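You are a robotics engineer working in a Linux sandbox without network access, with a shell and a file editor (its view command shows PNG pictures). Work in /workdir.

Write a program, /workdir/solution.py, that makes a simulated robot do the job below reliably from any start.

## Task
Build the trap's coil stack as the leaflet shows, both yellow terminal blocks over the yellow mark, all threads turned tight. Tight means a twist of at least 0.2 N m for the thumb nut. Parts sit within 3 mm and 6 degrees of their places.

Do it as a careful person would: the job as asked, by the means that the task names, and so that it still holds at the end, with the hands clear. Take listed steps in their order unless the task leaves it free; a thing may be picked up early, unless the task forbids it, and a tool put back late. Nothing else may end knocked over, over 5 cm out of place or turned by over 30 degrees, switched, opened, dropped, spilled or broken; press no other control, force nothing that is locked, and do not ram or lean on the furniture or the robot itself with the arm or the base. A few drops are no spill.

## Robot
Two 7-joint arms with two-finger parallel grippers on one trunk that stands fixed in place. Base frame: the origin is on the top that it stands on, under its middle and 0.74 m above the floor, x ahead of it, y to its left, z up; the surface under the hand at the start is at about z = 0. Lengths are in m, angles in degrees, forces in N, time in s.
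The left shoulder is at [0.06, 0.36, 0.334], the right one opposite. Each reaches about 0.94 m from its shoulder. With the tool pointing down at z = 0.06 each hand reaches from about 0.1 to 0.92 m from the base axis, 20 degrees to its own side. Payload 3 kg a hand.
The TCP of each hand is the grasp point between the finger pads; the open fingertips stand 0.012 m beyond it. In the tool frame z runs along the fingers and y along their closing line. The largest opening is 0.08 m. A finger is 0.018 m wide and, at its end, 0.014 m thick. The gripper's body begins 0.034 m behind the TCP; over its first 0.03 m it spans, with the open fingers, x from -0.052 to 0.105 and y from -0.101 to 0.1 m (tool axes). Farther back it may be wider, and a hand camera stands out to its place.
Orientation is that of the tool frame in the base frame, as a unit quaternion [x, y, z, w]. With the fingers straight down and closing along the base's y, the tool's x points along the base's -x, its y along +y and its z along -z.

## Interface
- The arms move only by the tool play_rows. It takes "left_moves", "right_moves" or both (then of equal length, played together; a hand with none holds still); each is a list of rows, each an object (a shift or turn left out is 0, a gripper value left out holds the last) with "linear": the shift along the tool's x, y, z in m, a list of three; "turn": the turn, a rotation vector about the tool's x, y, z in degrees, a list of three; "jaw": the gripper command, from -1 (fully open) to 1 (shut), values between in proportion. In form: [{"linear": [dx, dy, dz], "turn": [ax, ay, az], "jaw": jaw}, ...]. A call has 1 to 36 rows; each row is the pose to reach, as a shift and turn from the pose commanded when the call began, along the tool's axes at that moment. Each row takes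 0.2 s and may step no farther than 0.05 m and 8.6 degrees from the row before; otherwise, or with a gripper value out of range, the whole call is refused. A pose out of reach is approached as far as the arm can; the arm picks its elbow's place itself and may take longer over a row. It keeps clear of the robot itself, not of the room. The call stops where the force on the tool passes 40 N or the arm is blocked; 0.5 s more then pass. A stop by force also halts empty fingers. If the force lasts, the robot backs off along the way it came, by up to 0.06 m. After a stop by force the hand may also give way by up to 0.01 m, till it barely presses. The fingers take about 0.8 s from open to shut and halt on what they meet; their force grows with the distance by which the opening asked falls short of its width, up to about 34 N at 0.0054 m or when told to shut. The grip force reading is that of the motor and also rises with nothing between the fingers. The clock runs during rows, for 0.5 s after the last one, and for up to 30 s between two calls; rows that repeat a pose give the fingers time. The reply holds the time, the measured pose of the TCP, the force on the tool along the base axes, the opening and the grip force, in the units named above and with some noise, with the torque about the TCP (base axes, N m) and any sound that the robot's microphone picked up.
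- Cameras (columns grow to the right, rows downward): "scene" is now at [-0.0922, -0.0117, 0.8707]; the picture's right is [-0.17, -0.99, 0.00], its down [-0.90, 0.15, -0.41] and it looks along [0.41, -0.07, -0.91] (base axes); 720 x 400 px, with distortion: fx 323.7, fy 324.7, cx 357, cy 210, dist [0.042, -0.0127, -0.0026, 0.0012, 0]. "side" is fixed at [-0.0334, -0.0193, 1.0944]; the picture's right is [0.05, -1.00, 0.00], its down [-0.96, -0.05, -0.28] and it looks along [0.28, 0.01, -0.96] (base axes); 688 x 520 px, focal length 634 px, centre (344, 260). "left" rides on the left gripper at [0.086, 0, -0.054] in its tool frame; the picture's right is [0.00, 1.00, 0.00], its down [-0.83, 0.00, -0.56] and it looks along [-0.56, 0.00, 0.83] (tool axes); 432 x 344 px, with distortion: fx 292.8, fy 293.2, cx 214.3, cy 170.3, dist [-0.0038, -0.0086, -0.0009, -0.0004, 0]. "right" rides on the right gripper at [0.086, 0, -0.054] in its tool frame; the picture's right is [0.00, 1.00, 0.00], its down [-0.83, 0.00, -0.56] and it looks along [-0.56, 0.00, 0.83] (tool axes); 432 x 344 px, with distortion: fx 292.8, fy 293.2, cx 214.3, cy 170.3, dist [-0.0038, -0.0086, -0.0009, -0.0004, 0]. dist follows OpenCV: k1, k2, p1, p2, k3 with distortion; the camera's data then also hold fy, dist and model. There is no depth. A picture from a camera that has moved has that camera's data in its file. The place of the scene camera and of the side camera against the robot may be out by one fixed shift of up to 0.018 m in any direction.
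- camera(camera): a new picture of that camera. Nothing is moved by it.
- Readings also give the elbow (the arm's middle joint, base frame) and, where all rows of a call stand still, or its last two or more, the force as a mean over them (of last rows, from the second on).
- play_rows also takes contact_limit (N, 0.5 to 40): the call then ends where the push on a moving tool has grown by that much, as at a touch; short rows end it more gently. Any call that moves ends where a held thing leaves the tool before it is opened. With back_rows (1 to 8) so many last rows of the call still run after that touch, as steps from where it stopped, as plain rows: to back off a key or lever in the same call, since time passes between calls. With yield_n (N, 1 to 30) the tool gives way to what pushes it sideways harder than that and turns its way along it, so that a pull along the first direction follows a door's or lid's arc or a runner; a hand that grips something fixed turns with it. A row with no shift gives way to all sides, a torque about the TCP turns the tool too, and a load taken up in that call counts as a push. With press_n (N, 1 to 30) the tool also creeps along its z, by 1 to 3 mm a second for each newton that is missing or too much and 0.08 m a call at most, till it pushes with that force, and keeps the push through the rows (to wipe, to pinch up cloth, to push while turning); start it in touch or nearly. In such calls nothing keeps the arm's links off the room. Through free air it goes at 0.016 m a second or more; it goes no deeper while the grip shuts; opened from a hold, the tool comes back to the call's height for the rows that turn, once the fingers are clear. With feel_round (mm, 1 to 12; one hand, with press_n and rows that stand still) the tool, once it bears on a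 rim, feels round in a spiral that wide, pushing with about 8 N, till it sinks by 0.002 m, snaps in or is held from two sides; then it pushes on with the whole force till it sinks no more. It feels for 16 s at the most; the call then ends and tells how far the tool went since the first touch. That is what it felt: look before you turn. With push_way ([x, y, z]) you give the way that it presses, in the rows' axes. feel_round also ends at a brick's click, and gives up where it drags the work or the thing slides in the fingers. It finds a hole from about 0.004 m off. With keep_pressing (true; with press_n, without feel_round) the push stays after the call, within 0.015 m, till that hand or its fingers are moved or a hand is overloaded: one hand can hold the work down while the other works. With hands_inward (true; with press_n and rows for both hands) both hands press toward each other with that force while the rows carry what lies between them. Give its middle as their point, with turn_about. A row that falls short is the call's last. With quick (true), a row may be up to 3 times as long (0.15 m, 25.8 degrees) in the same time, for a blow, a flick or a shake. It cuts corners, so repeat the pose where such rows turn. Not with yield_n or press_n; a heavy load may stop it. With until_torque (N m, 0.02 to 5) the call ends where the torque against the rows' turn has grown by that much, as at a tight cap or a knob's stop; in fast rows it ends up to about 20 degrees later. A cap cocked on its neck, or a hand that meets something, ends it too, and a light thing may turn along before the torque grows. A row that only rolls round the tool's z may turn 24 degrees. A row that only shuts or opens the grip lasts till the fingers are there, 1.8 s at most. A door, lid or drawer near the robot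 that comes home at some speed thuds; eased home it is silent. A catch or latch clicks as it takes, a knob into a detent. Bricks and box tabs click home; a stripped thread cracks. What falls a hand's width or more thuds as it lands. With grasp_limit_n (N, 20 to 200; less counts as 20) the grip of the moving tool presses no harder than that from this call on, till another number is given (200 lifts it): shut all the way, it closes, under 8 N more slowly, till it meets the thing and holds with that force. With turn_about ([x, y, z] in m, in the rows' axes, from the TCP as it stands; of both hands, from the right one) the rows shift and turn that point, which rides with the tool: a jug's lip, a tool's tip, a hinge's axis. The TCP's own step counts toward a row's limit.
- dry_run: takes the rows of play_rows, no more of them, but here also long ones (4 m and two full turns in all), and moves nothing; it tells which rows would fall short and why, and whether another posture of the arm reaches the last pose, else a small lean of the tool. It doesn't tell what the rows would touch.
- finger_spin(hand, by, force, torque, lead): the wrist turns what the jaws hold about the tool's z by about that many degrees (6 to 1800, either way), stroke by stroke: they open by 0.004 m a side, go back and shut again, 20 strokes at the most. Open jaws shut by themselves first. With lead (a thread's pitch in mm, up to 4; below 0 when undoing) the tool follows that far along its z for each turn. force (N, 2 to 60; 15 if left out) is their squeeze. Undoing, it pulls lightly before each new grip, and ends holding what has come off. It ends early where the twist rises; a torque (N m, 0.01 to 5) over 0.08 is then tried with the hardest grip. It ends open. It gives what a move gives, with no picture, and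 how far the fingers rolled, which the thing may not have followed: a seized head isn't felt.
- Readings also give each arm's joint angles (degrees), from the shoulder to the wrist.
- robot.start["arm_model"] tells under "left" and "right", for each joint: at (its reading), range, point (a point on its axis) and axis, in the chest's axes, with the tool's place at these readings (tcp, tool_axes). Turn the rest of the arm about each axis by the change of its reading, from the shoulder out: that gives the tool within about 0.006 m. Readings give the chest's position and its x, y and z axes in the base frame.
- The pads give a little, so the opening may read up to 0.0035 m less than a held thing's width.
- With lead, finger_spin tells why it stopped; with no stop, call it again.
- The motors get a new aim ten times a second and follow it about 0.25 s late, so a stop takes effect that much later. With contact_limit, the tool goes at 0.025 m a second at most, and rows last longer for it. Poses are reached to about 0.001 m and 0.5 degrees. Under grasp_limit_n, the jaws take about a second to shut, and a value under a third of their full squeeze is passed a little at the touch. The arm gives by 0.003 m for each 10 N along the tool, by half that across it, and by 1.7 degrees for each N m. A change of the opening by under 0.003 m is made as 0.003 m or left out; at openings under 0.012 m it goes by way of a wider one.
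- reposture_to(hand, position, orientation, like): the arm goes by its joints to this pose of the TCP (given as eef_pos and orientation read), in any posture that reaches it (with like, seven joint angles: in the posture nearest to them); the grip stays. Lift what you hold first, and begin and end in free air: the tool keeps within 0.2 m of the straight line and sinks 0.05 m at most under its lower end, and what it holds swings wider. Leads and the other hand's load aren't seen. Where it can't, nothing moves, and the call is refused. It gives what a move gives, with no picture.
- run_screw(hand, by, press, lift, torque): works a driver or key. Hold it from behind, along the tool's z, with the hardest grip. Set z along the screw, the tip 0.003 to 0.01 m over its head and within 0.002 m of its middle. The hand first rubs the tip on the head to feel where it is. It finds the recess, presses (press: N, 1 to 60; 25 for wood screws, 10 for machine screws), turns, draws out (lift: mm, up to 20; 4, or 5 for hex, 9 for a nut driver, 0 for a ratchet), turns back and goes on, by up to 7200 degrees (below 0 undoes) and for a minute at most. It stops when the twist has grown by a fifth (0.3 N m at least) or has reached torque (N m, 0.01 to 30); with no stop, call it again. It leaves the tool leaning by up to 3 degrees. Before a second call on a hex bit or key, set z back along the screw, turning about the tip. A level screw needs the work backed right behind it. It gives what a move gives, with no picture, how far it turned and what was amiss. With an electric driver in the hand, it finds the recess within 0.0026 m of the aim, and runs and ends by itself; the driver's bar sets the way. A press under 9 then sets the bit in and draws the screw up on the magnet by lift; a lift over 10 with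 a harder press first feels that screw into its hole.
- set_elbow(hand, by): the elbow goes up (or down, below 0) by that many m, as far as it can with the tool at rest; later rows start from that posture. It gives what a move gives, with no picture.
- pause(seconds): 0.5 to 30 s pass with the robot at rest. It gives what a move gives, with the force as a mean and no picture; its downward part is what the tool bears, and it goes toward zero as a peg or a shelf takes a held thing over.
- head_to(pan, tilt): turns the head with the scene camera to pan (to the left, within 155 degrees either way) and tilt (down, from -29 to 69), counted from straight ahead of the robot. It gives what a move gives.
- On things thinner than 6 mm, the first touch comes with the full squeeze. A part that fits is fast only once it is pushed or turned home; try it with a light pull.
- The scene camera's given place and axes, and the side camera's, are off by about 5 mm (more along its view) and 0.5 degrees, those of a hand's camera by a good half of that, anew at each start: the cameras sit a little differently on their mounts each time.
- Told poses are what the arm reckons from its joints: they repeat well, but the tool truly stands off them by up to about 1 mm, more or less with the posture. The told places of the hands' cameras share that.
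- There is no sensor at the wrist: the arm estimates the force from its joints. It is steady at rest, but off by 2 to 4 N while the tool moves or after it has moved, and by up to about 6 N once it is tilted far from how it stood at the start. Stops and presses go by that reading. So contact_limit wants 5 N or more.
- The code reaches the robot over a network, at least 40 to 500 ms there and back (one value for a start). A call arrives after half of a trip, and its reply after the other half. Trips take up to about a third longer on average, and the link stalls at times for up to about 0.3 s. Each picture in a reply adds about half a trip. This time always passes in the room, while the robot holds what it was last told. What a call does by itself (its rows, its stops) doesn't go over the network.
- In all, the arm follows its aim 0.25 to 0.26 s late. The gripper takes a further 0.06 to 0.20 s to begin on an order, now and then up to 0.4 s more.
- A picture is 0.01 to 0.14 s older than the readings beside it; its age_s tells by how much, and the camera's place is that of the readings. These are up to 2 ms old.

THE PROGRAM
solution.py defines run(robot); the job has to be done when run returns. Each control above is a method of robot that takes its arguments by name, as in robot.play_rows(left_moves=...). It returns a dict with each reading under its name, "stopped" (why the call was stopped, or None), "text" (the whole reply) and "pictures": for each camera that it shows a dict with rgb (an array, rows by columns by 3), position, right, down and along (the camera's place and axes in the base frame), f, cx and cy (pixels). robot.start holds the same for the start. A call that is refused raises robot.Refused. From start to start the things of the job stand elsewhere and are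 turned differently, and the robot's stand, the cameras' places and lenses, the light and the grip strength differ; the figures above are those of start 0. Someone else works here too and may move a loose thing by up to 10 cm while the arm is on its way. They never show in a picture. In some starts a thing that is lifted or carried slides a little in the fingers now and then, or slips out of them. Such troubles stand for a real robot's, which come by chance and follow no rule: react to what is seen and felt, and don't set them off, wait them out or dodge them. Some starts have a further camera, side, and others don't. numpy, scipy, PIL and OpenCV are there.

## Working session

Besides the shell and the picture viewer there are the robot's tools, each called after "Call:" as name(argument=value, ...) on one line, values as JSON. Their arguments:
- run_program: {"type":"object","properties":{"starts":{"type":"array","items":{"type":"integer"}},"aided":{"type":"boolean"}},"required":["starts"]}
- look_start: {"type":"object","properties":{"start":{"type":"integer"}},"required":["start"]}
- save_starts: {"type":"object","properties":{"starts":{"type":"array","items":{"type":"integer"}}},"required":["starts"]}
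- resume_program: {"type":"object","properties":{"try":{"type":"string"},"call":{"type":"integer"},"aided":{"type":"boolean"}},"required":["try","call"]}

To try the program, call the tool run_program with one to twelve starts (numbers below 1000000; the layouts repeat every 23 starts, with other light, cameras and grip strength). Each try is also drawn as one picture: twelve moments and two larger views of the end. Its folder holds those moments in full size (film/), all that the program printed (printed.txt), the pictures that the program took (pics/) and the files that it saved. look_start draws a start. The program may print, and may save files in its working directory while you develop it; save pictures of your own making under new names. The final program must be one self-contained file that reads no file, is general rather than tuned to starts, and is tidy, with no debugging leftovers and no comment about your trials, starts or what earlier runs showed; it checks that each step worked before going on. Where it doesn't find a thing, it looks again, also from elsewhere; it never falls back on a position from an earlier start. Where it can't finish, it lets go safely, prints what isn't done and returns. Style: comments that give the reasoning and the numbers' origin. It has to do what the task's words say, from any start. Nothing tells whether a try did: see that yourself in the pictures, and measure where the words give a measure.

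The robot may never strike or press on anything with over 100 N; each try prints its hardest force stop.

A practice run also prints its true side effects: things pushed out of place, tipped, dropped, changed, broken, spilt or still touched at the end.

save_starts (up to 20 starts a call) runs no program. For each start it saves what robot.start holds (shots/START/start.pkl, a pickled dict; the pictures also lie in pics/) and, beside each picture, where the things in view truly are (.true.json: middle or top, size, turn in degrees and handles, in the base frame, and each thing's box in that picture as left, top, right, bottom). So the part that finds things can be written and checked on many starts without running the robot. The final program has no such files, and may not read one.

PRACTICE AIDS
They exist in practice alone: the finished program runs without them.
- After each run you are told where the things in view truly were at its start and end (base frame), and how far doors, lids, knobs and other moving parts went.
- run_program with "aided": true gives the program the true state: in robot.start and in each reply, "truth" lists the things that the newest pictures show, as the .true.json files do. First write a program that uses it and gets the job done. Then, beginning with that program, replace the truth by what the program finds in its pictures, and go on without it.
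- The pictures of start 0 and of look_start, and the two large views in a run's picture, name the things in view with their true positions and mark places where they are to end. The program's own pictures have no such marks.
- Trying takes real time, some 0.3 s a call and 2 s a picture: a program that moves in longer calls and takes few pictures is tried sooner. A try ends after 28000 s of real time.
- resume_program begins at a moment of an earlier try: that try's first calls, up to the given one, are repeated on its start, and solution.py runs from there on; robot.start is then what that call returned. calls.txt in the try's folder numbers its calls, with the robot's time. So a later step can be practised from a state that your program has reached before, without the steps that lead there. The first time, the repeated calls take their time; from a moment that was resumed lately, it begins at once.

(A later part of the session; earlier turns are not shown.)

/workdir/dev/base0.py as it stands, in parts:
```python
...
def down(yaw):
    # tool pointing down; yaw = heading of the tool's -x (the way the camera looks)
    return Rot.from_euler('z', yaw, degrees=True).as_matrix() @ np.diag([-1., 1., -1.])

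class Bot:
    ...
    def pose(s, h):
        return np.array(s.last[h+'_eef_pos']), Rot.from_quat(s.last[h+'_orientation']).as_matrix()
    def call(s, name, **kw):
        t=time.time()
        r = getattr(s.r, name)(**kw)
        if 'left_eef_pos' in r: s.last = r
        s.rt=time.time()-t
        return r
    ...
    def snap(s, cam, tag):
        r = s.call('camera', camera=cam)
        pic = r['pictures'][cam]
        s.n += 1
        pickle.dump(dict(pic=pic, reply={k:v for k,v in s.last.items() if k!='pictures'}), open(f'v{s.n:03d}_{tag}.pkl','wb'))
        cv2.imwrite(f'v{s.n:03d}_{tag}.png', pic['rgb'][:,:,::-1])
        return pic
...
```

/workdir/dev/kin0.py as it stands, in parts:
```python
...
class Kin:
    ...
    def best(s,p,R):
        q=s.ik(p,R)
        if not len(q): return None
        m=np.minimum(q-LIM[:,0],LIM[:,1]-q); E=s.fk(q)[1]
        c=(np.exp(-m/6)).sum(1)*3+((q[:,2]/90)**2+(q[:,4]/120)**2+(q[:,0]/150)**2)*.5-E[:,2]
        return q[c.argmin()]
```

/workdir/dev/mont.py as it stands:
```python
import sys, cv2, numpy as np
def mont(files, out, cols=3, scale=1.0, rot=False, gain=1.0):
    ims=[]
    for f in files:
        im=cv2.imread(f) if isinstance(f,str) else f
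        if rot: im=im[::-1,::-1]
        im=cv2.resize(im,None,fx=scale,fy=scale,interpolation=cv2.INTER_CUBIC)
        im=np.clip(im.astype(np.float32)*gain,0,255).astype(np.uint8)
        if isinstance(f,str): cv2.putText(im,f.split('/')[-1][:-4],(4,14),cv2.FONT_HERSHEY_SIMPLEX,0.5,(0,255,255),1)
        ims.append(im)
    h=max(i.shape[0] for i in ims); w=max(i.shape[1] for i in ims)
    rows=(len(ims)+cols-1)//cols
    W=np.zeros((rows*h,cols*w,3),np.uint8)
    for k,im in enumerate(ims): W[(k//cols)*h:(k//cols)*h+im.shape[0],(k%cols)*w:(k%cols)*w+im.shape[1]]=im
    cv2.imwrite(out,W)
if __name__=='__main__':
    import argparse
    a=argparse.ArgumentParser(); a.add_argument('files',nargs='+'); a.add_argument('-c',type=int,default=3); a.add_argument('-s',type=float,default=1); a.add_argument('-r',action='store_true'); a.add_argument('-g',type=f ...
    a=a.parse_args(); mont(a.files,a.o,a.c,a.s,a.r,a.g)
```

View /workdir/pics/m.png

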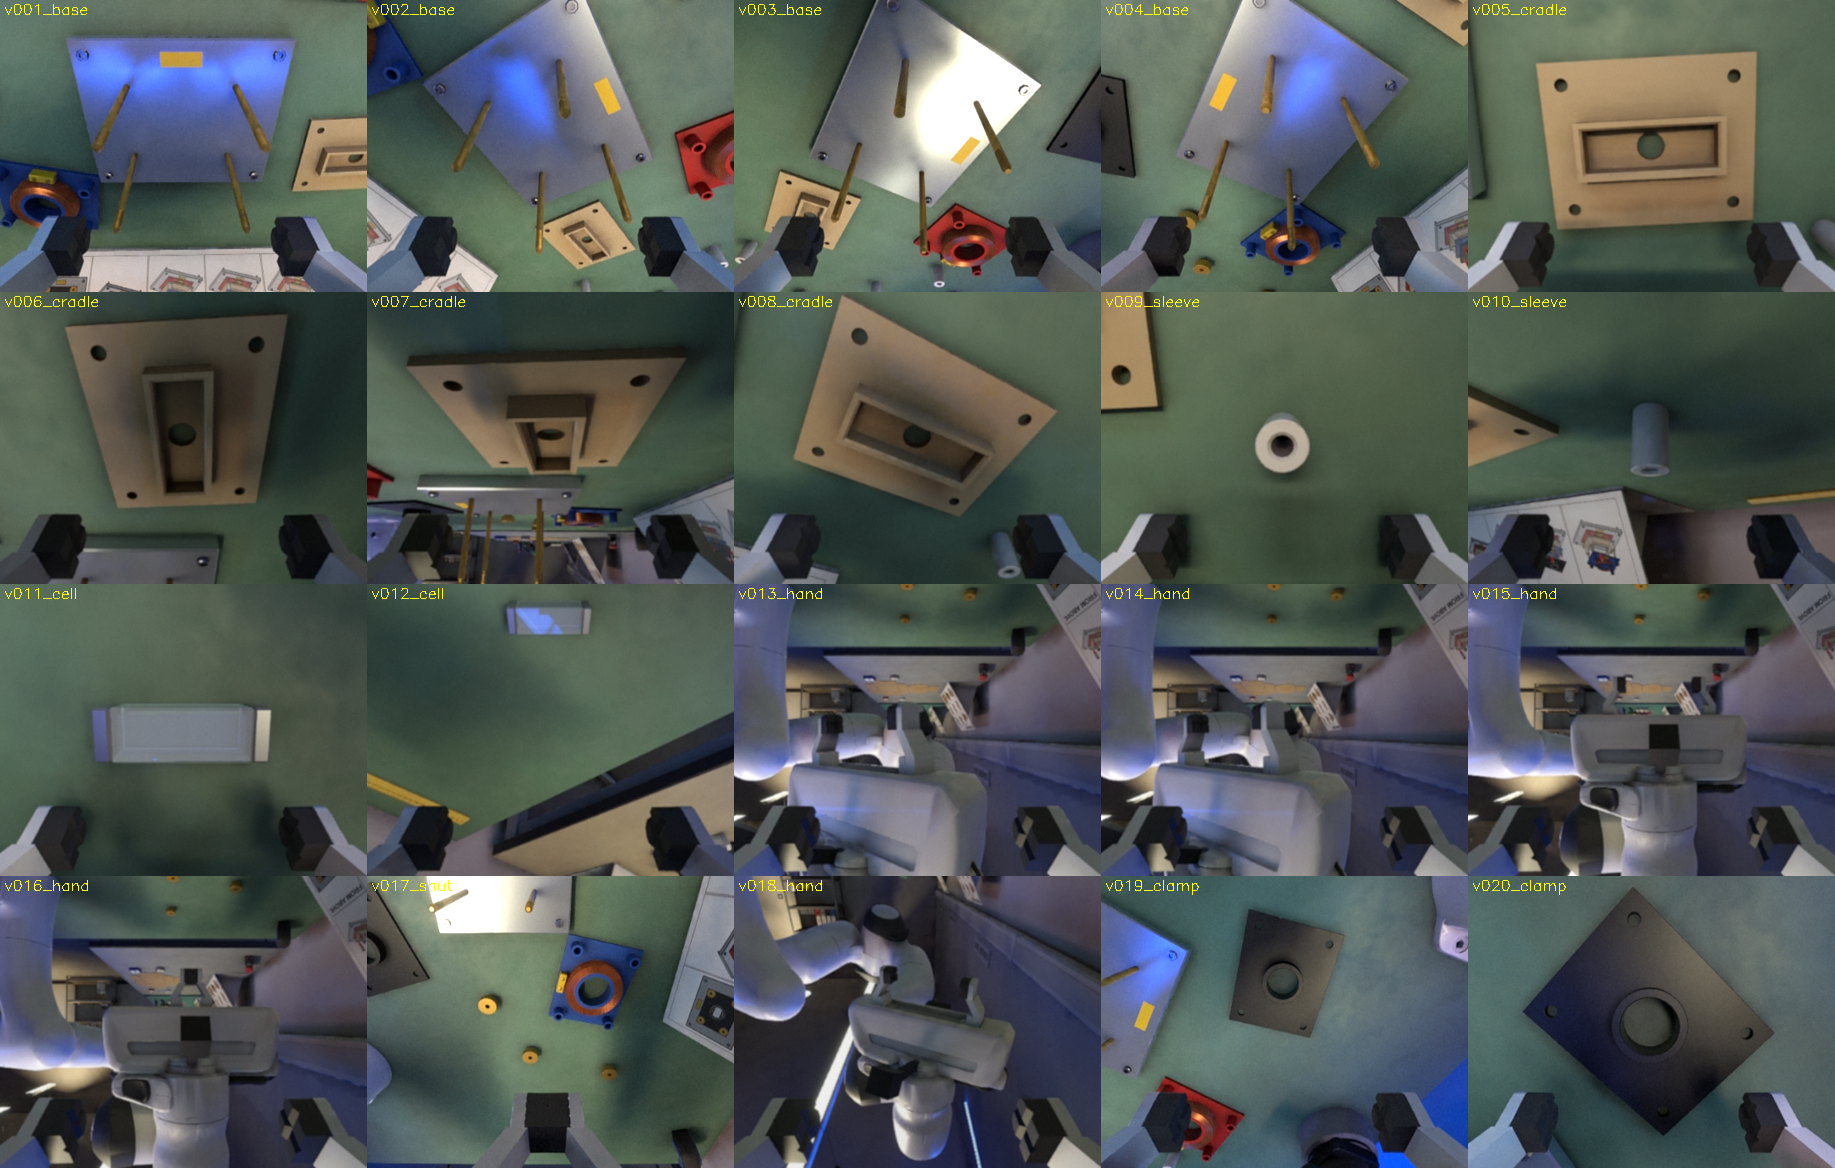

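View /workdir/pics/a.png

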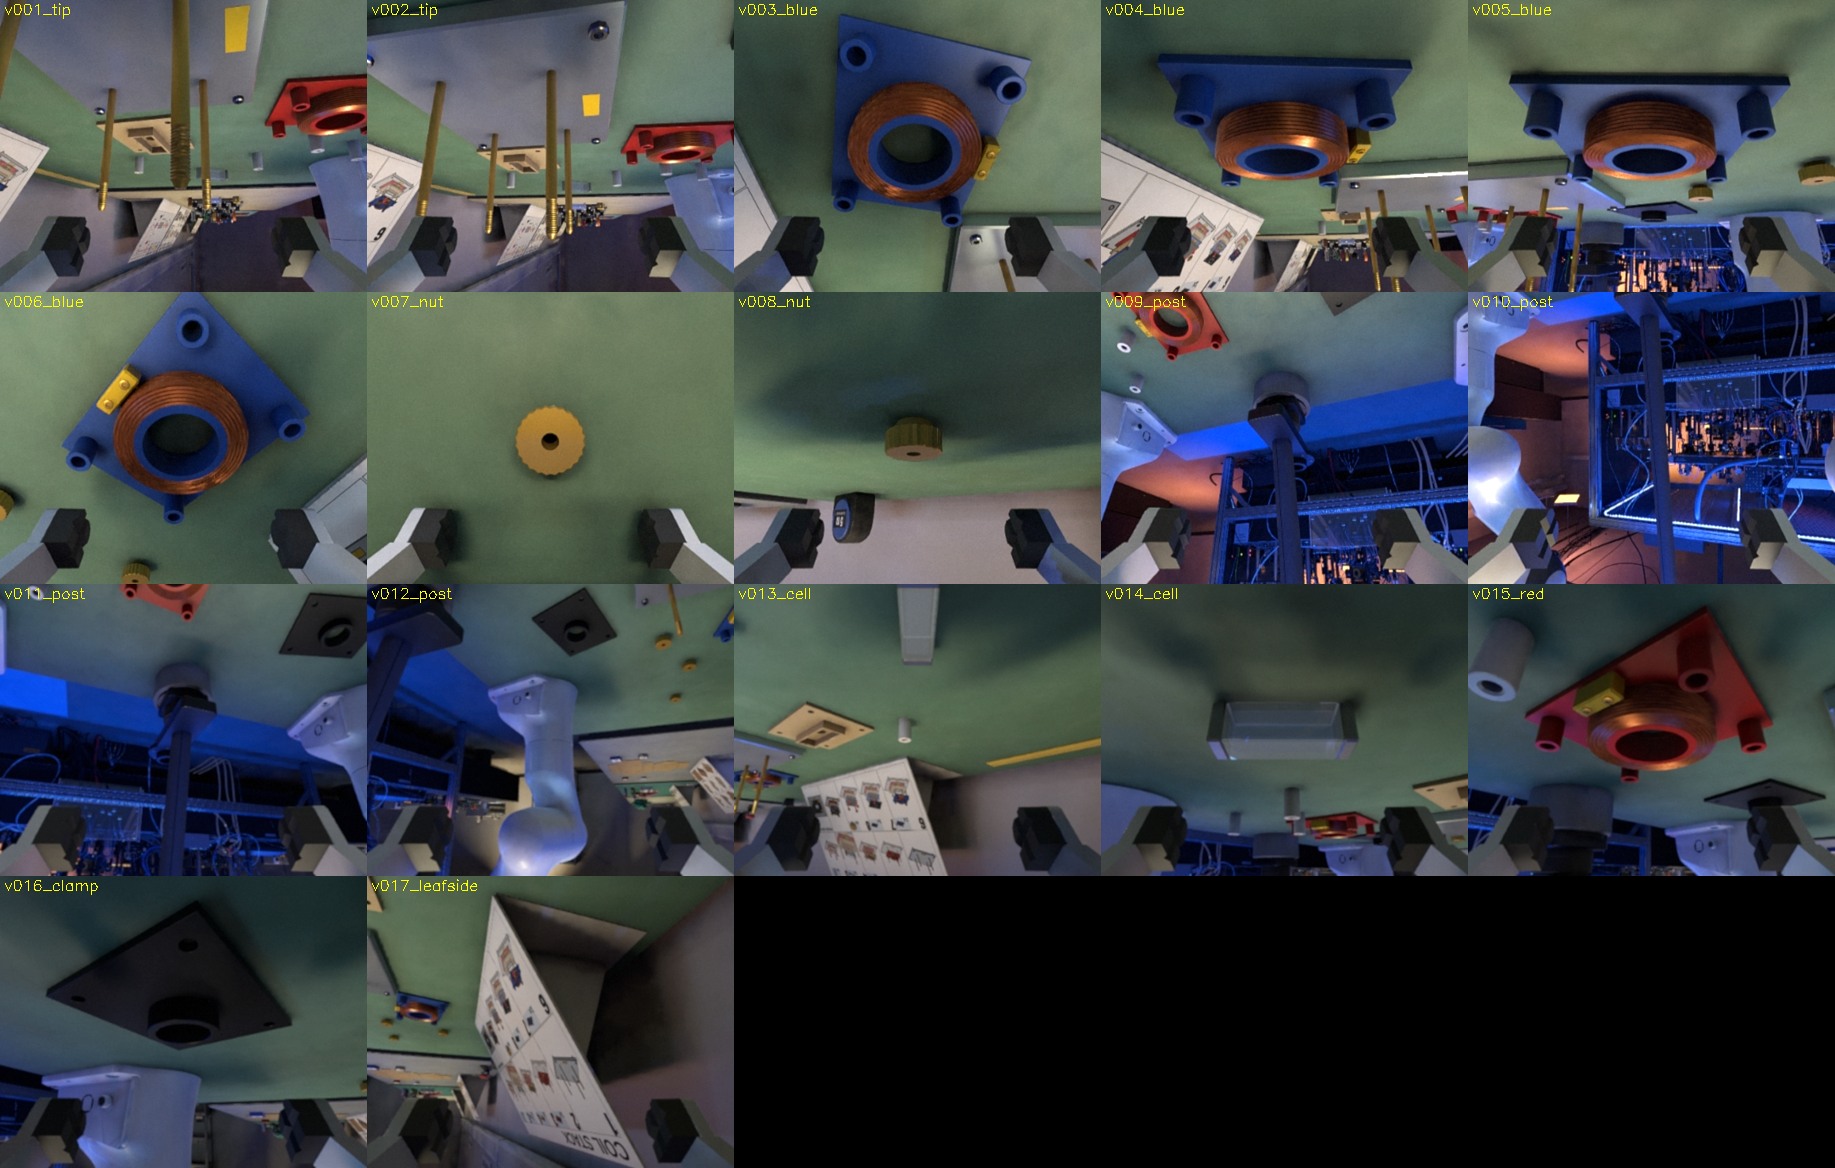

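```bash
cd /workdir; cat > dev/e4.py <<'EOF'
def run(robot):
    b = Bot(robot); K={h:Kin(h) for h in ('left','right')}
    def rep(h,p,R,q=None):
        p=np.array(p,float)
        if q is None: q=K[h].best(p,R)
        r=b.call('reposture_to',hand=h,position=p.tolist(),orientation=Rot.from_matrix(R).as_quat().tolist(),like=q.tolist())
    def show(tag,P,R):
        pp,RR=b.pose('right'); r=b.last
        print(f"{tag:10s} t={r['time_s']:.1f} e={np.round((pp-P)*1000,1)} a={np.round(Rot.from_matrix(RR@R.T).as_rotvec(degrees=True),2)} F={r['right_contact_force']} {r['stopped'] or ''}")
    def rel(d,R,n=1,hold=0,**kw):
        d=R.T@np.array(d)
        rows=[dict(linear=(d*k/n).tolist()) for k in range(1,n+1)]; rows+=[rows[-1]]*hold
        return b.call('play_rows',right_moves=rows,**kw)
    rep('left',[0.4,0.4,0.38],down(0))
    P=np.array([0.35,-0.05,0.20]); R=down(-0.3)
    rep('right',P,R); show('rep',P,R)
    for k in range(4): b.call('pause',seconds=0.5); show('pause',P,R)
    for k in range(2): rel([0,0,0],R); show('zero',P,R)
    P[2]-=.04; rel([0,0,-.04],R); show('dn40',P,R)
    for k in range(3): b.call('pause',seconds=0.5); show('pause',P,R)
    b.call('pause',seconds=3); show('pause3',P,R)
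    P[2]-=.03; rel([0,0,-.03],R,n=10); show('dn30slow',P,R)
    for k in range(2): b.call('pause',seconds=0.5); show('pause',P,R)
    for k in range(4): P[0]+=.0005; rel([.0005,0,0],R); show('x+.5',P,R)
    for k in range(4): P[0]-=.0005; rel([-.0005,0,0],R); show('x-.5',P,R)
    for k in range(4): P[1]+=.0005; rel([0,.0005,0],R,hold=3); show('y+.5h',P,R)
    for k in range(4): P[1]-=.0005; rel([0,-.0005,0],R,hold=3); show('y-.5h',P,R)
    for k in range(2): b.call('pause',seconds=1); show('pause',P,R)
    for k in range(5):
        P[2]-=.02; r=rel([0,0,-.02],R,n=4,contact_limit=7); show('probe',P,R)
        if r['stopped']: print(r['text']); break
    b.snap('right','deep0'); b.snap('scene','deep0')
    rel([0,0,0.14],R,n=8)
    P=np.array([0.35,-0.05,0.15]); R=down(89.7)
    rep('right',P+[0,0,.03],R); show('rep',P,R); rel([0,0,-.03],R,n=3)
    for k in range(6):
        P[2]-=.02; r=rel([0,0,-.02],R,n=4,contact_limit=7); show('probe',P,R)
        if r['stopped']: print(r['text']); break
    b.snap('right','deep90'); b.snap('scene','deep90')
    rel([0,0,0.14],R,n=8)
EOF
cat dev/base0.py dev/kin0.py dev/e4.py > solution.py
```

```text
(no output)
```

Call:
run_program(starts=[0])

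```text
start 0: the program ran to its end; ended at 76 s after 53 calls; force stops 0; side effects: none; picture: runs/007_start0/film.png
truly, at the start (base frame, m): red coil middle [0.19, 0.079, 0.011], turned 177.0 degrees; blue coil middle [0.46, -0.211, 0.011], turned -102.0 degrees; cell cradle middle [0.396, 0.139, 0.008], turned -87.0 degrees; glass cell middle [0.329, 0.37, 0.011], turned 140.0 degrees; clamp plate middle [0.18, -0.159, 0.01], turned -74.0 degrees; spacer sleeve middle [0.113, 0.217, 0.014], turned 60.0 degrees; spacer sleeve middle [0.184, 0.161, 0.014], turned -23.0 degrees; spacer sleeve middle [0.452, 0.248, 0.014], turned -130.0 degrees; spacer sleeve middle [0.247, 0.258, 0.014], turned -50.0 degrees; thumb nut middle [0.361, -0.48, 0.008], turned -22.0 degrees; thumb nut middle [0.318, -0.237, 0.008], turned 8.0 degrees; thumb nut middle [0.503, -0.369, 0.008], turned -6.0 degrees; thumb nut middle [0.372, -0.331, 0.008], turned 15.0 degrees; leaflet middle [0.661, -0.055, 0.133], turned -89.0 degrees
truly, at the end (base frame, m): red coil middle [0.19, 0.079, 0.011], turned 177.0 degrees; blue coil middle [0.46, -0.211, 0.011], turned -102.0 degrees; cell cradle middle [0.396, 0.139, 0.008], turned -87.0 degrees; glass cell middle [0.329, 0.37, 0.011], turned 140.0 degrees; clamp plate middle [0.18, -0.159, 0.01], turned -74.0 degrees; spacer sleeve middle [0.113, 0.217, 0.014], turned 60.0 degrees; spacer sleeve middle [0.184, 0.161, 0.014], turned -23.0 degrees; spacer sleeve middle [0.452, 0.248, 0.014], turned -130.0 degrees; spacer sleeve middle [0.247, 0.258, 0.014], turned -50.0 degrees; thumb nut middle [0.361, -0.48, 0.008], turned -22.0 degrees; thumb nut middle [0.318, -0.237, 0.008], turned 8.0 degrees; thumb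 nut middle [0.503, -0.369, 0.008], turned -6.0 degrees; thumb nut middle [0.372, -0.331, 0.008], turned 15.0 degrees; leaflet middle [0.661, -0.055, 0.133], turned -89.0 degrees
] 
pause      t=23.2 e=[-0.1  0.2 -0.1] a=[-0.23 -0.11 -0.04] F=[-0.5, 1.1, 2.2] 
pause      t=24.4 e=[-0.1  0.2 -0.1] a=[-0.23 -0.11 -0.04] F=[-0.5, 1.0, 2.4] 
x+.5       t=25.4 e=[-0.6  0.2 -0.1] a=[-0.23 -0.11 -0.04] F=[-0.4, 0.9, 2.3] 
x+.5       t=26.4 e=[-0.1  0.1 -0.1] a=[-0.23 -0.11 -0.04] F=[-0.6, 1.2, 2.3] 
x+.5       t=27.3 e=[-0.6  0.1 -0.1] a=[-0.23 -0.11 -0.04] F=[-0.6, 1.3, 2.3] 
x+.5       t=28.3 e=[-0.2 -0.1 -0.1] a=[-0.23 -0.11 -0.04] F=[-0.4, 0.9, 1.7] 
x-.5       t=29.2 e=[ 0.3 -0.1 -0.1] a=[-0.23 -0.11 -0.04] F=[-0.4, 1.1, 1.7] 
x-.5       t=30.2 e=[-0.3  0.2 -0.3] a=[-0.23 -0.11 -0.04] F=[0.1, 0.8, 1.8] 
x-.5       t=31.1 e=[ 0.3  0.2 -0.3] a=[-0.23 -0.11 -0.04] F=[0.2, 0.6, 2.0] 
x-.5       t=32.1 e=[-0.2  0.2 -0.3] a=[-0.23 -0.11 -0.04] F=[0.6, 0.6, 1.9] 
y+.5h      t=33.7 e=[-0.1 -0.3 -0.2] a=[-0.23 -0.11 -0.04] F=[0.4, 0.5, 1.9] 
y+.5h      t=35.3 e=[-0.1  0.3 -0.3] a=[-0.23 -0.11 -0.04] F=[0.3, 0.7, 1.9] 
y+.5h      t=36.8 e=[-0.1 -0.2 -0.3] a=[-0.23 -0.11 -0.04] F=[0.2, 0.7, 1.9] 
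y+.5h      t=38.5 e=[ 0.2  0.  -0.3] a=[-0.23 -0.11 -0.04] F=[0.6, 0.5, 2.1] 
y-.5h      t=40.1 e=[ 0.  -0.2 -0.3] a=[-0.23 -0.11 -0.04] F=[0.3, 0.7, 2.4] 
y-.5h      t=41.7 e=[ 0.   0.2 -0.3] a=[-0.23 -0.11 -0.04] F=[0.4, 0.9, 2.3] 
y-.5h      t=43.3 e=[-0.1 -0.2 -0.4] a=[-0.23 -0.11 -0.04] F=[0.8, 0.4, 2.3] 
y-.5h      t=44.9 e=[-0.1  0.2 -0.4] a=[-0.23 -0.11 -0.04] F=[1.0, 0.5, 2.4] 
pause      t=46.6 e=[-0.1  0.3 -0.5] a=[-0.23 -0.11 -0.04] F=[0.8, 0.5, 2.4] 
pause      t=48.4 e=[-0.1  0.3 -0.4] a=[-0.23 -0.11 -0.04] F=[0.9, 0.4, 2.6] 
probe      t=50.0 e=[0.1 0.1 0. ] a=[-0.23 -0.11 -0.04] F=[0.2, -0.2, 2.1] 
probe      t=51.5 e=[ 0.2  0.1 -0.2] a=[-0.23 -0.11 -0.04] F=[1.2, 0.7, 1.0] 
probe      t=53.1 e=[0.2 0.4 0.2] a=[-0.23 -0.11 -0.04] F=[1.2, 1.6, 1.4] 
probe      t=54.6 e=[-0.3  0.2 -0.1] a=[-0.23 -0.11 -0.04] F=[1.7, 3.2, 1.9] 
probe      t=56.2 e=[ 0.3 -0.1 -0.1] a=[-0.23 -0.11 -0.04] F=[1.2, 0.9, 1.5] 
rep        t=62.5 e=[ 0.   0.2 29.6] a=[ 0.16 -0.   -0.1 ] F=[0.0, -0.5, -0.2] 
probe      t=65.4 e=[-0.3  0.1 -0.3] a=[ 0.16 -0.   -0.19] F=[1.0, 0.9, -0.1] 
probe      t=67.0 e=[-0.1 -0.1 -0.3] a=[ 0.16 -0.   -0.19] F=[1.9, 0.8, -1.1] 
probe      t=68.5 e=[0.1 0.1 0.4] a=[ 0.16 -0.   -0.19] F=[1.2, 0.6, 1.3] 
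probe      t=70.1 e=[0.4 0.2 0.2] a=[ 0.16 -0.   -0.19] F=[2.0, -0.6, 0.6] 
probe      t=71.7 e=[ 0.  -0.3 -0.1] a=[ 0.16 -0.   -0.1 ] F=[1.0, 0.5, 0.8] 
probe      t=73.2 e=[ 0.  -0.4 -0.1] a=[ 0.16 -0.   -0.1 ] F=[0.8, 0.9, 0.7]
```

```bash
cd /workdir; head -22 runs/007_start0/printed.txt; python3 dev/mont.py runs/007_start0/v0*.png -c 2 -s 1.2 -g 1.2 -o pics/m.png
```

```text
rep        t=3.7 e=[-0.5 -0.2 -0.1] a=[-0.34  0.   -0.04] F=[1.6, -0.9, 1.2] 
pause      t=5.0 e=[-0.1  0.2  0.1] a=[-0.11 -0.11 -0.04] F=[1.6, -1.0, 1.2] 
pause      t=6.3 e=[-0.1  0.2  0.1] a=[-0.11 -0.11 -0.04] F=[1.5, -1.2, 1.1] 
pause      t=7.5 e=[-0.1  0.2  0.1] a=[-0.11 -0.11 -0.04] F=[1.5, -1.1, 1.2] 
pause      t=8.8 e=[-0.1  0.2  0.1] a=[-0.11 -0.11 -0.04] F=[1.4, -1.1, 1.2] 
zero       t=9.7 e=[-0.1  0.2  0.1] a=[-0.11 -0.11 -0.04] F=[1.4, -1.1, 1.2] 
zero       t=10.7 e=[-0.1  0.2  0.1] a=[-0.11 -0.11 -0.04] F=[1.5, -1.1, 1.2] 
dn40       t=11.6 e=[-0.7  0.2  0.9] a=[-0.11 -0.11 -0.04] F=[1.3, -1.2, -0.1] 
pause      t=12.9 e=[-0.5  0.   0.4] a=[-0.11 -0.11 -0.04] F=[1.4, -1.3, -0.1] 
pause      t=14.1 e=[-0.5  0.   0.5] a=[-0.11 -0.11 -0.04] F=[1.4, -1.3, 0.1] 
pause      t=15.3 e=[-0.5  0.   0.4] a=[-0.11 -0.11 -0.04] F=[1.4, -1.2, 0.2] 
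pause3     t=19.1 e=[-0.5  0.   0.5] a=[-0.11 -0.11 -0.04] F=[1.3, -1.2, 0.0] 
dn30slow   t=21.9 e=[-0.1  0.2 -0.2] a=[-0.23 -0.11 -0.04] F=[-0.5, 1.0, 2.4] 
pause      t=23.2 e=[-0.1  0.2 -0.1] a=[-0.23 -0.11 -0.04] F=[-0.5, 1.1, 2.2] 
pause      t=24.4 e=[-0.1  0.2 -0.1] a=[-0.23 -0.11 -0.04] F=[-0.5, 1.0, 2.4] 
x+.5       t=25.4 e=[-0.6  0.2 -0.1] a=[-0.23 -0.11 -0.04] F=[-0.4, 0.9, 2.3] 
x+.5       t=26.4 e=[-0.1  0.1 -0.1] a=[-0.23 -0.11 -0.04] F=[-0.6, 1.2, 2.3] 
x+.5       t=27.3 e=[-0.6  0.1 -0.1] a=[-0.23 -0.11 -0.04] F=[-0.6, 1.3, 2.3] 
x+.5       t=28.3 e=[-0.2 -0.1 -0.1] a=[-0.23 -0.11 -0.04] F=[-0.4, 0.9, 1.7] 
x-.5       t=29.2 e=[ 0.3 -0.1 -0.1] a=[-0.23 -0.11 -0.04] F=[-0.4, 1.1, 1.7] 
x-.5       t=30.2 e=[-0.3  0.2 -0.3] a=[-0.23 -0.11 -0.04] F=[0.1, 0.8, 1.8] 
x-.5       t=31.1 e=[ 0.3  0.2 -0.3] a=[-0.23 -0.11 -0.04] F=[0.2, 0.6, 2.0] 
```

View /workdir/pics/m.png

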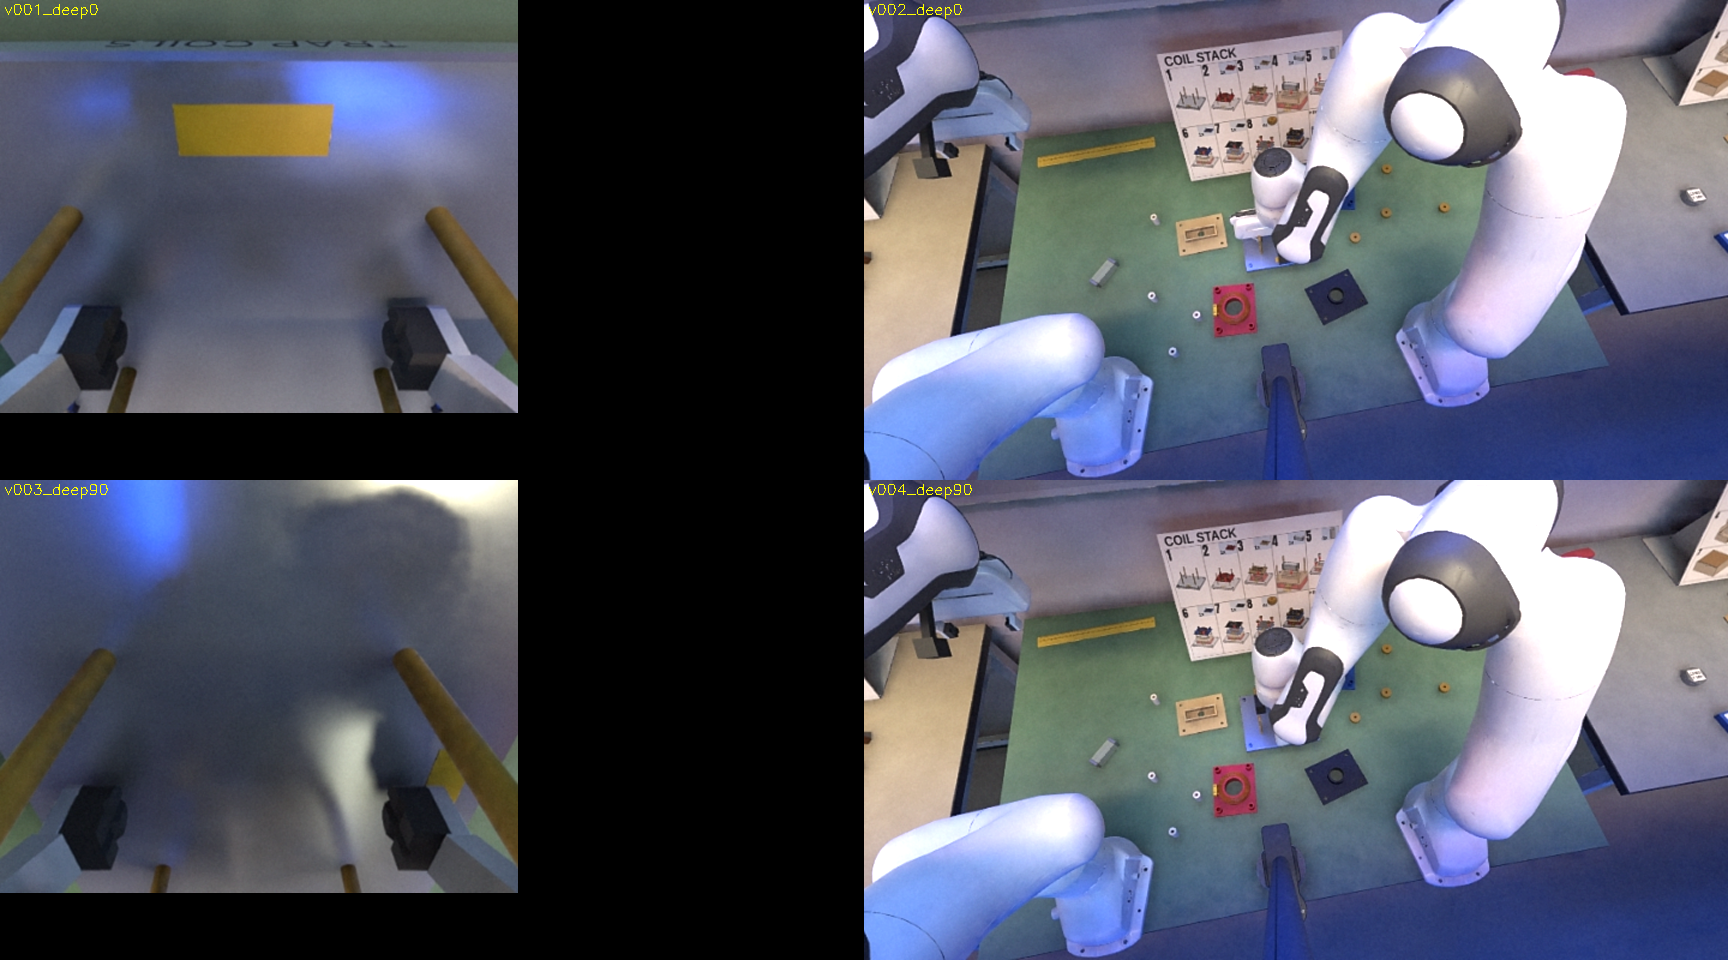

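```bash
cd /workdir; cat > dev/e5base.py <<'EOF'
def frame(R=np.eye(3), p=(0,0,0)):
    T=np.eye(4); T[:3,:3]=R; T[:3,3]=p; return T
def tool(x,y,z,yaw): return frame(down(yaw),(x,y,z))
def up(T,dz):
    T=T.copy(); T[2,3]+=dz; return T
class A:
    def __init__(s,b,h): s.b=b; s.h=h; s.K=Kin(h); s.cmd=s.meas()
    def meas(s): p,R=s.b.pose(s.h); return frame(R,p)
    def show(s,tag,T=None):
        r=s.b.last; M=s.meas(); T=s.cmd if T is None else T; h=s.h
        print(f"{tag:8s} t={r['time_s']:.0f} z={M[2,3]*1e3:.1f} e={np.round((M-T)[:3,3]*1000,1)} a={np.round(Rot.from_matrix(M[:3,:3]@T[:3,:3].T).as_rotvec(degrees=True),1)} F={r[h+'_contact_force']} gap={r[h+'_finger_gap']} gf={r[h+'_finger_force']} {r['stopped'] or ''}")
    def rep(s,T,q=None):
        if q is None: q=s.K.best(T[:3,3],T[:3,:3])
        s.b.call('reposture_to',hand=s.h,position=T[:3,3].tolist(),orientation=Rot.from_matrix(T[:3,:3]).as_quat().tolist(),like=q.tolist()); s.cmd=T
    def line(s,T,step=.02,jaw=None,hold=0,tag=None,**kw):
        D=np.linalg.inv(s.cmd)@T; d=D[:3,3]; rv=Rot.from_matrix(D[:3,:3]).as_rotvec(degrees=True)
        n=max(1,math.ceil(np.linalg.norm(d)/step),math.ceil(np.linalg.norm(rv)/8))
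        rows=[dict(linear=(d*k/n).tolist(),turn=(rv*k/n).tolist()) for k in range(1,n+1)]; rows+=[dict(rows[-1]) for _ in range(hold)]
        if jaw is not None:
            for o in rows: o['jaw']=jaw
        r=s.b.call('play_rows',**{s.h+'_moves':rows},**kw)
        if tag or r['stopped']: s.show(tag or 'line',T)
        s.cmd=s.meas() if r['stopped'] else T
        return r
    def jaw(s,w,**kw): return s.line(s.cmd,jaw=1-2*w/.08,tag='jaw',**kw)
EOF
cat > dev/e5.py <<'EOF'
def run(robot):
    b = Bot(robot); L=A(b,'left'); R=A(b,'right')
    L.rep(tool(.3,.5,.38,0))
    B=(0.35,-0.05,-90.3)
    def at(x,y): c,s=math.cos(math.radians(B[2])),math.sin(math.radians(B[2])); return B[0]+c*x-s*y,B[1]+s*x+c*y
    def job(a,tag,P,w,Q,ztop,lim=200,zs=.2):
        a.rep(up(P,zs-P[2,3])); a.line(up(P,.06),jaw=1-2*w/.08); b.snap(a.h,tag+'_pre')
        a.line(P,step=.01,tag='down'); a.jaw(0,grasp_limit_n=lim); b.snap(a.h,tag+'_grip')
        a.line(up(P,zs-P[2,3]),tag='lift'); b.snap(a.h,tag+'_held')
        a.rep(up(Q,zs-Q[2,3])); a.line(up(Q,ztop+.004),step=.01,tag='over'); b.snap(a.h,tag+'_over')
        r=a.line(up(Q,max(ztop-.008,0)),step=.002,tag='enter',contact_limit=6)
        if not r['stopped']: r=a.line(up(Q,-.002 if tag!='sleeve' else 0),step=.005,tag='seat',contact_limit=7)
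        print(r['text'][:300].replace('\n',' | ') if r['stopped'] else '')
        b.snap(a.h,tag+'_in')
        if tag=='nut': return
        a.jaw(w); a.line(up(a.cmd,zs-a.cmd[2,3]),tag='out'); b.snap(a.h,tag+'_done')
    job(R,'red',tool(.19,.079,.018,177-90),.08,tool(*at(0,0),.030,B[2]-90+360) if 0 else tool(*at(0,0),.030,B[2]-90),.0943)
    job(R,'cradle',tool(.396,.139,.018,-87+180),.048,tool(*at(0,0),.052,B[2]+180),.0723)
    R.rep(tool(.3,-.4,.3,0))
    job(L,'cell',tool(.329,.37,.024,140-180),.04,tool(*at(0,0),.063,B[2]),.011,lim=20)
    L.rep(tool(.3,.5,.38,0))
    job(R,'sleeve',tool(.184,.161,.031,90),.034,tool(*at(.047,.036),.075,45),.1063-.044)
    job(R,'sleeve',tool(.247,.258,.031,90),.034,tool(*at(-.047,.036),.075,45),.1063-.044)
    job(R,'sleeve',tool(.452,.248,.031,60),.034,tool(*at(.047,-.036),.075,45),.1063-.044)
    job(R,'sleeve',tool(.113,.217,.031,150),.034,tool(*at(-.047,-.036),.075,45),.1063-.044,zs=.25)
    job(R,'blue',tool(.46,-.211,.018,-102+90),.08,tool(*at(0,0),.085,B[2]+90),.1063-.067)
    job(R,'clamp',tool(.18,-.159,.018,-74+180),.058,tool(*at(0,0),.107,B[2]+180),.1063-.089,zs=.25)
    job(R,'nut',tool(.503,-.369,.015,0),.044,tool(*at(.047,.036),.109,0),.1063-.094)
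    for k in range(4):
        r=b.call('finger_spin',hand='right',by=1800,force=15,torque=0.3,lead=1.0); print(r['text']); print([k for k in r]); R.show('spin'); b.snap('right','spin')
EOF
cat dev/base0.py dev/kin0.py dev/e5base.py dev/e5.py > solution.py
```

```text
(no output)
```

Call:
run_program(starts=[0])

```text
start 0: the program crashed; ended at 170 s after 106 calls; force stops 0; side effects: none; picture: runs/008_start0/film.png
truly, at the start (base frame, m): red coil middle [0.19, 0.079, 0.011], turned 177.0 degrees; blue coil middle [0.46, -0.211, 0.011], turned -102.0 degrees; cell cradle middle [0.396, 0.139, 0.008], turned -87.0 degrees; glass cell middle [0.329, 0.37, 0.011], turned 140.0 degrees; clamp plate middle [0.18, -0.159, 0.01], turned -74.0 degrees; spacer sleeve middle [0.113, 0.217, 0.014], turned 60.0 degrees; spacer sleeve middle [0.184, 0.161, 0.014], turned -23.0 degrees; spacer sleeve middle [0.452, 0.248, 0.014], turned -130.0 degrees; spacer sleeve middle [0.247, 0.258, 0.014], turned -50.0 degrees; thumb nut middle [0.361, -0.48, 0.008], turned -22.0 degrees; thumb nut middle [0.318, -0.237, 0.008], turned 8.0 degrees; thumb nut middle [0.503, -0.369, 0.008], turned -6.0 degrees; thumb nut middle [0.372, -0.331, 0.008], turned 15.0 degrees; leaflet middle [0.661, -0.055, 0.133], turned -89.0 degrees
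truly, at the end (base frame, m): red coil middle [0.35, -0.05, 0.025], turned -91.0 degrees; blue coil middle [0.46, -0.211, 0.011], turned -102.0 degrees; cell cradle middle [0.349, -0.049, 0.044], turned -90.0 degrees; glass cell middle [0.329, 0.37, 0.011], turned 140.0 degrees; clamp plate middle [0.18, -0.159, 0.01], turned -74.0 degrees; spacer sleeve middle [0.113, 0.217, 0.014], turned 60.0 degrees; spacer sleeve middle [0.386, -0.098, 0.055], turned -67.0 degrees; spacer sleeve middle [0.453, 0.249, 0.014], turned -141.0 degrees; spacer sleeve middle [0.386, -0.004, 0.055], turned -96.0 degrees; thumb nut middle [0.361, -0.48, 0.008], turned -22.0 degrees; thumb nut middle [0.318, -0.237, 0.008], turned 8.0 degrees; thumb nut middle [0.503, -0.369, 0.008], turned -6.0 degrees; thumb nut middle [0.372, -0.331, 0.008], turned 15.0 degrees; leaflet middle [0.661, -0.055, 0.133], turned -89.0 degrees
 a=[ 0.1 -0.1 -0.1] F=[0.4, 0.2, 2.3] gap=0.0149 gf=34.2 
lift     t=156 z=89.7 e=[-1.000e-01 -5.000e-01 -1.103e+02] a=[ 0.1 -0.1 -0.1] F=[1.1, -1.2, -0.4] gap=0.0 gf=26.3 stopped in row 4 (right hand): the held thing left the tool; the commanded pose is now the measured one
over     t=161 z=141.5 e=[ 0.  -0.7  0.2] a=[ 0.1 -0.2  0.2] F=[2.6, 0.4, 0.4] gap=0.0 gf=26.5 
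enter    t=164 z=129.6 e=[ 0.2 -0.3  0.3] a=[ 0.1 -0.2  0.2] F=[2.4, 1.2, 1.1] gap=0.0 gf=26.7 
seat     t=165 z=119.5 e=[ 0.6  0.2 44.5] a=[ 0.1 -0.2  0.2] F=[3.7, 1.5, 1.2] gap=0.0 gf=26.8 stopped in row 4 (right hand): the force on the tool changed by as much as was asked; the commanded pose now lies on the row's line, as far along as the tool got
time_s: 165.1 | left_eef_pos: [0.3001, 0.4999, 0.3798] | left_orientation: [0.0, 1.0, 0.0, 0.001] | left_contact_force: [0.3, -2.8, -0.4] | left_wrist_torque: [0.35, -0.07, 0.09] | left_finger_gap: 0.0399 | left_finger_force: 0.0 | left_joint angles: [-21.7, -53.5, -6.7, 155.6, -5.5, 77.6, -24.5] | left_elbow: [-0.
jaw      t=167 z=119.4 e=[-0.1  0.  -0.1] a=[0. 0. 0.] F=[3.3, 0.9, 0.6] gap=0.034 gf=0.0 
out      t=169 z=200.6 e=[ 0.1 -0.4  0.6] a=[0.1 0.  0. ] F=[-0.3, 0.7, -0.7] gap=0.034 gf=0.1 
Traceback (most recent call last):
  File "solution.py", line 135, in run
    job(R,'sleeve',tool(.113,.217,.031,150),.034,tool(*at(-.047,-.036),.075,45),.1063-.044,zs=.25)
    ~~~^^^^^^^^^^^^^^^^^^^^^^^^^^^^^^^^^^^^^^^^^^^^^^^^^^^^^^^^^^^^^^^^^^^^^^^^^^^^^^^^^^^^^^^^^^^
  File "solution.py", line 117, in job
    a.rep(up(P,zs-P[2,3])); a.line(up(P,.06),jaw=1-2*w/.08); b.snap(a.h,tag+'_pre')
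    ~~~~~^^^^^^^^^^^^^^^^^
  File "solution.py", line 99, in rep
    s.b.call('reposture_to',hand=s.h,position=T[:3,3].tolist(),orientation=Rot.from_matrix(T[:3,:3]).as_quat().tolist(),like=q.tolist()); s.cmd=T
    ~~~~~~~~^^^^^^^^^^^^^^^^^^^^^^^^^^^^^^^^^^^^^^^^^^^^^^^^^^^^^^^^^^^^^^^^^^^^^^^^^^^^^^^^^^^^^^^^^^^^^^^^^^^^^^^^^^^^^^^^^^^^^^^^^^^^
  File "solution.py", line 16, in call
    r = getattr(s.r, name)(**kw)
Refused: it found no way there; nothing moved
```

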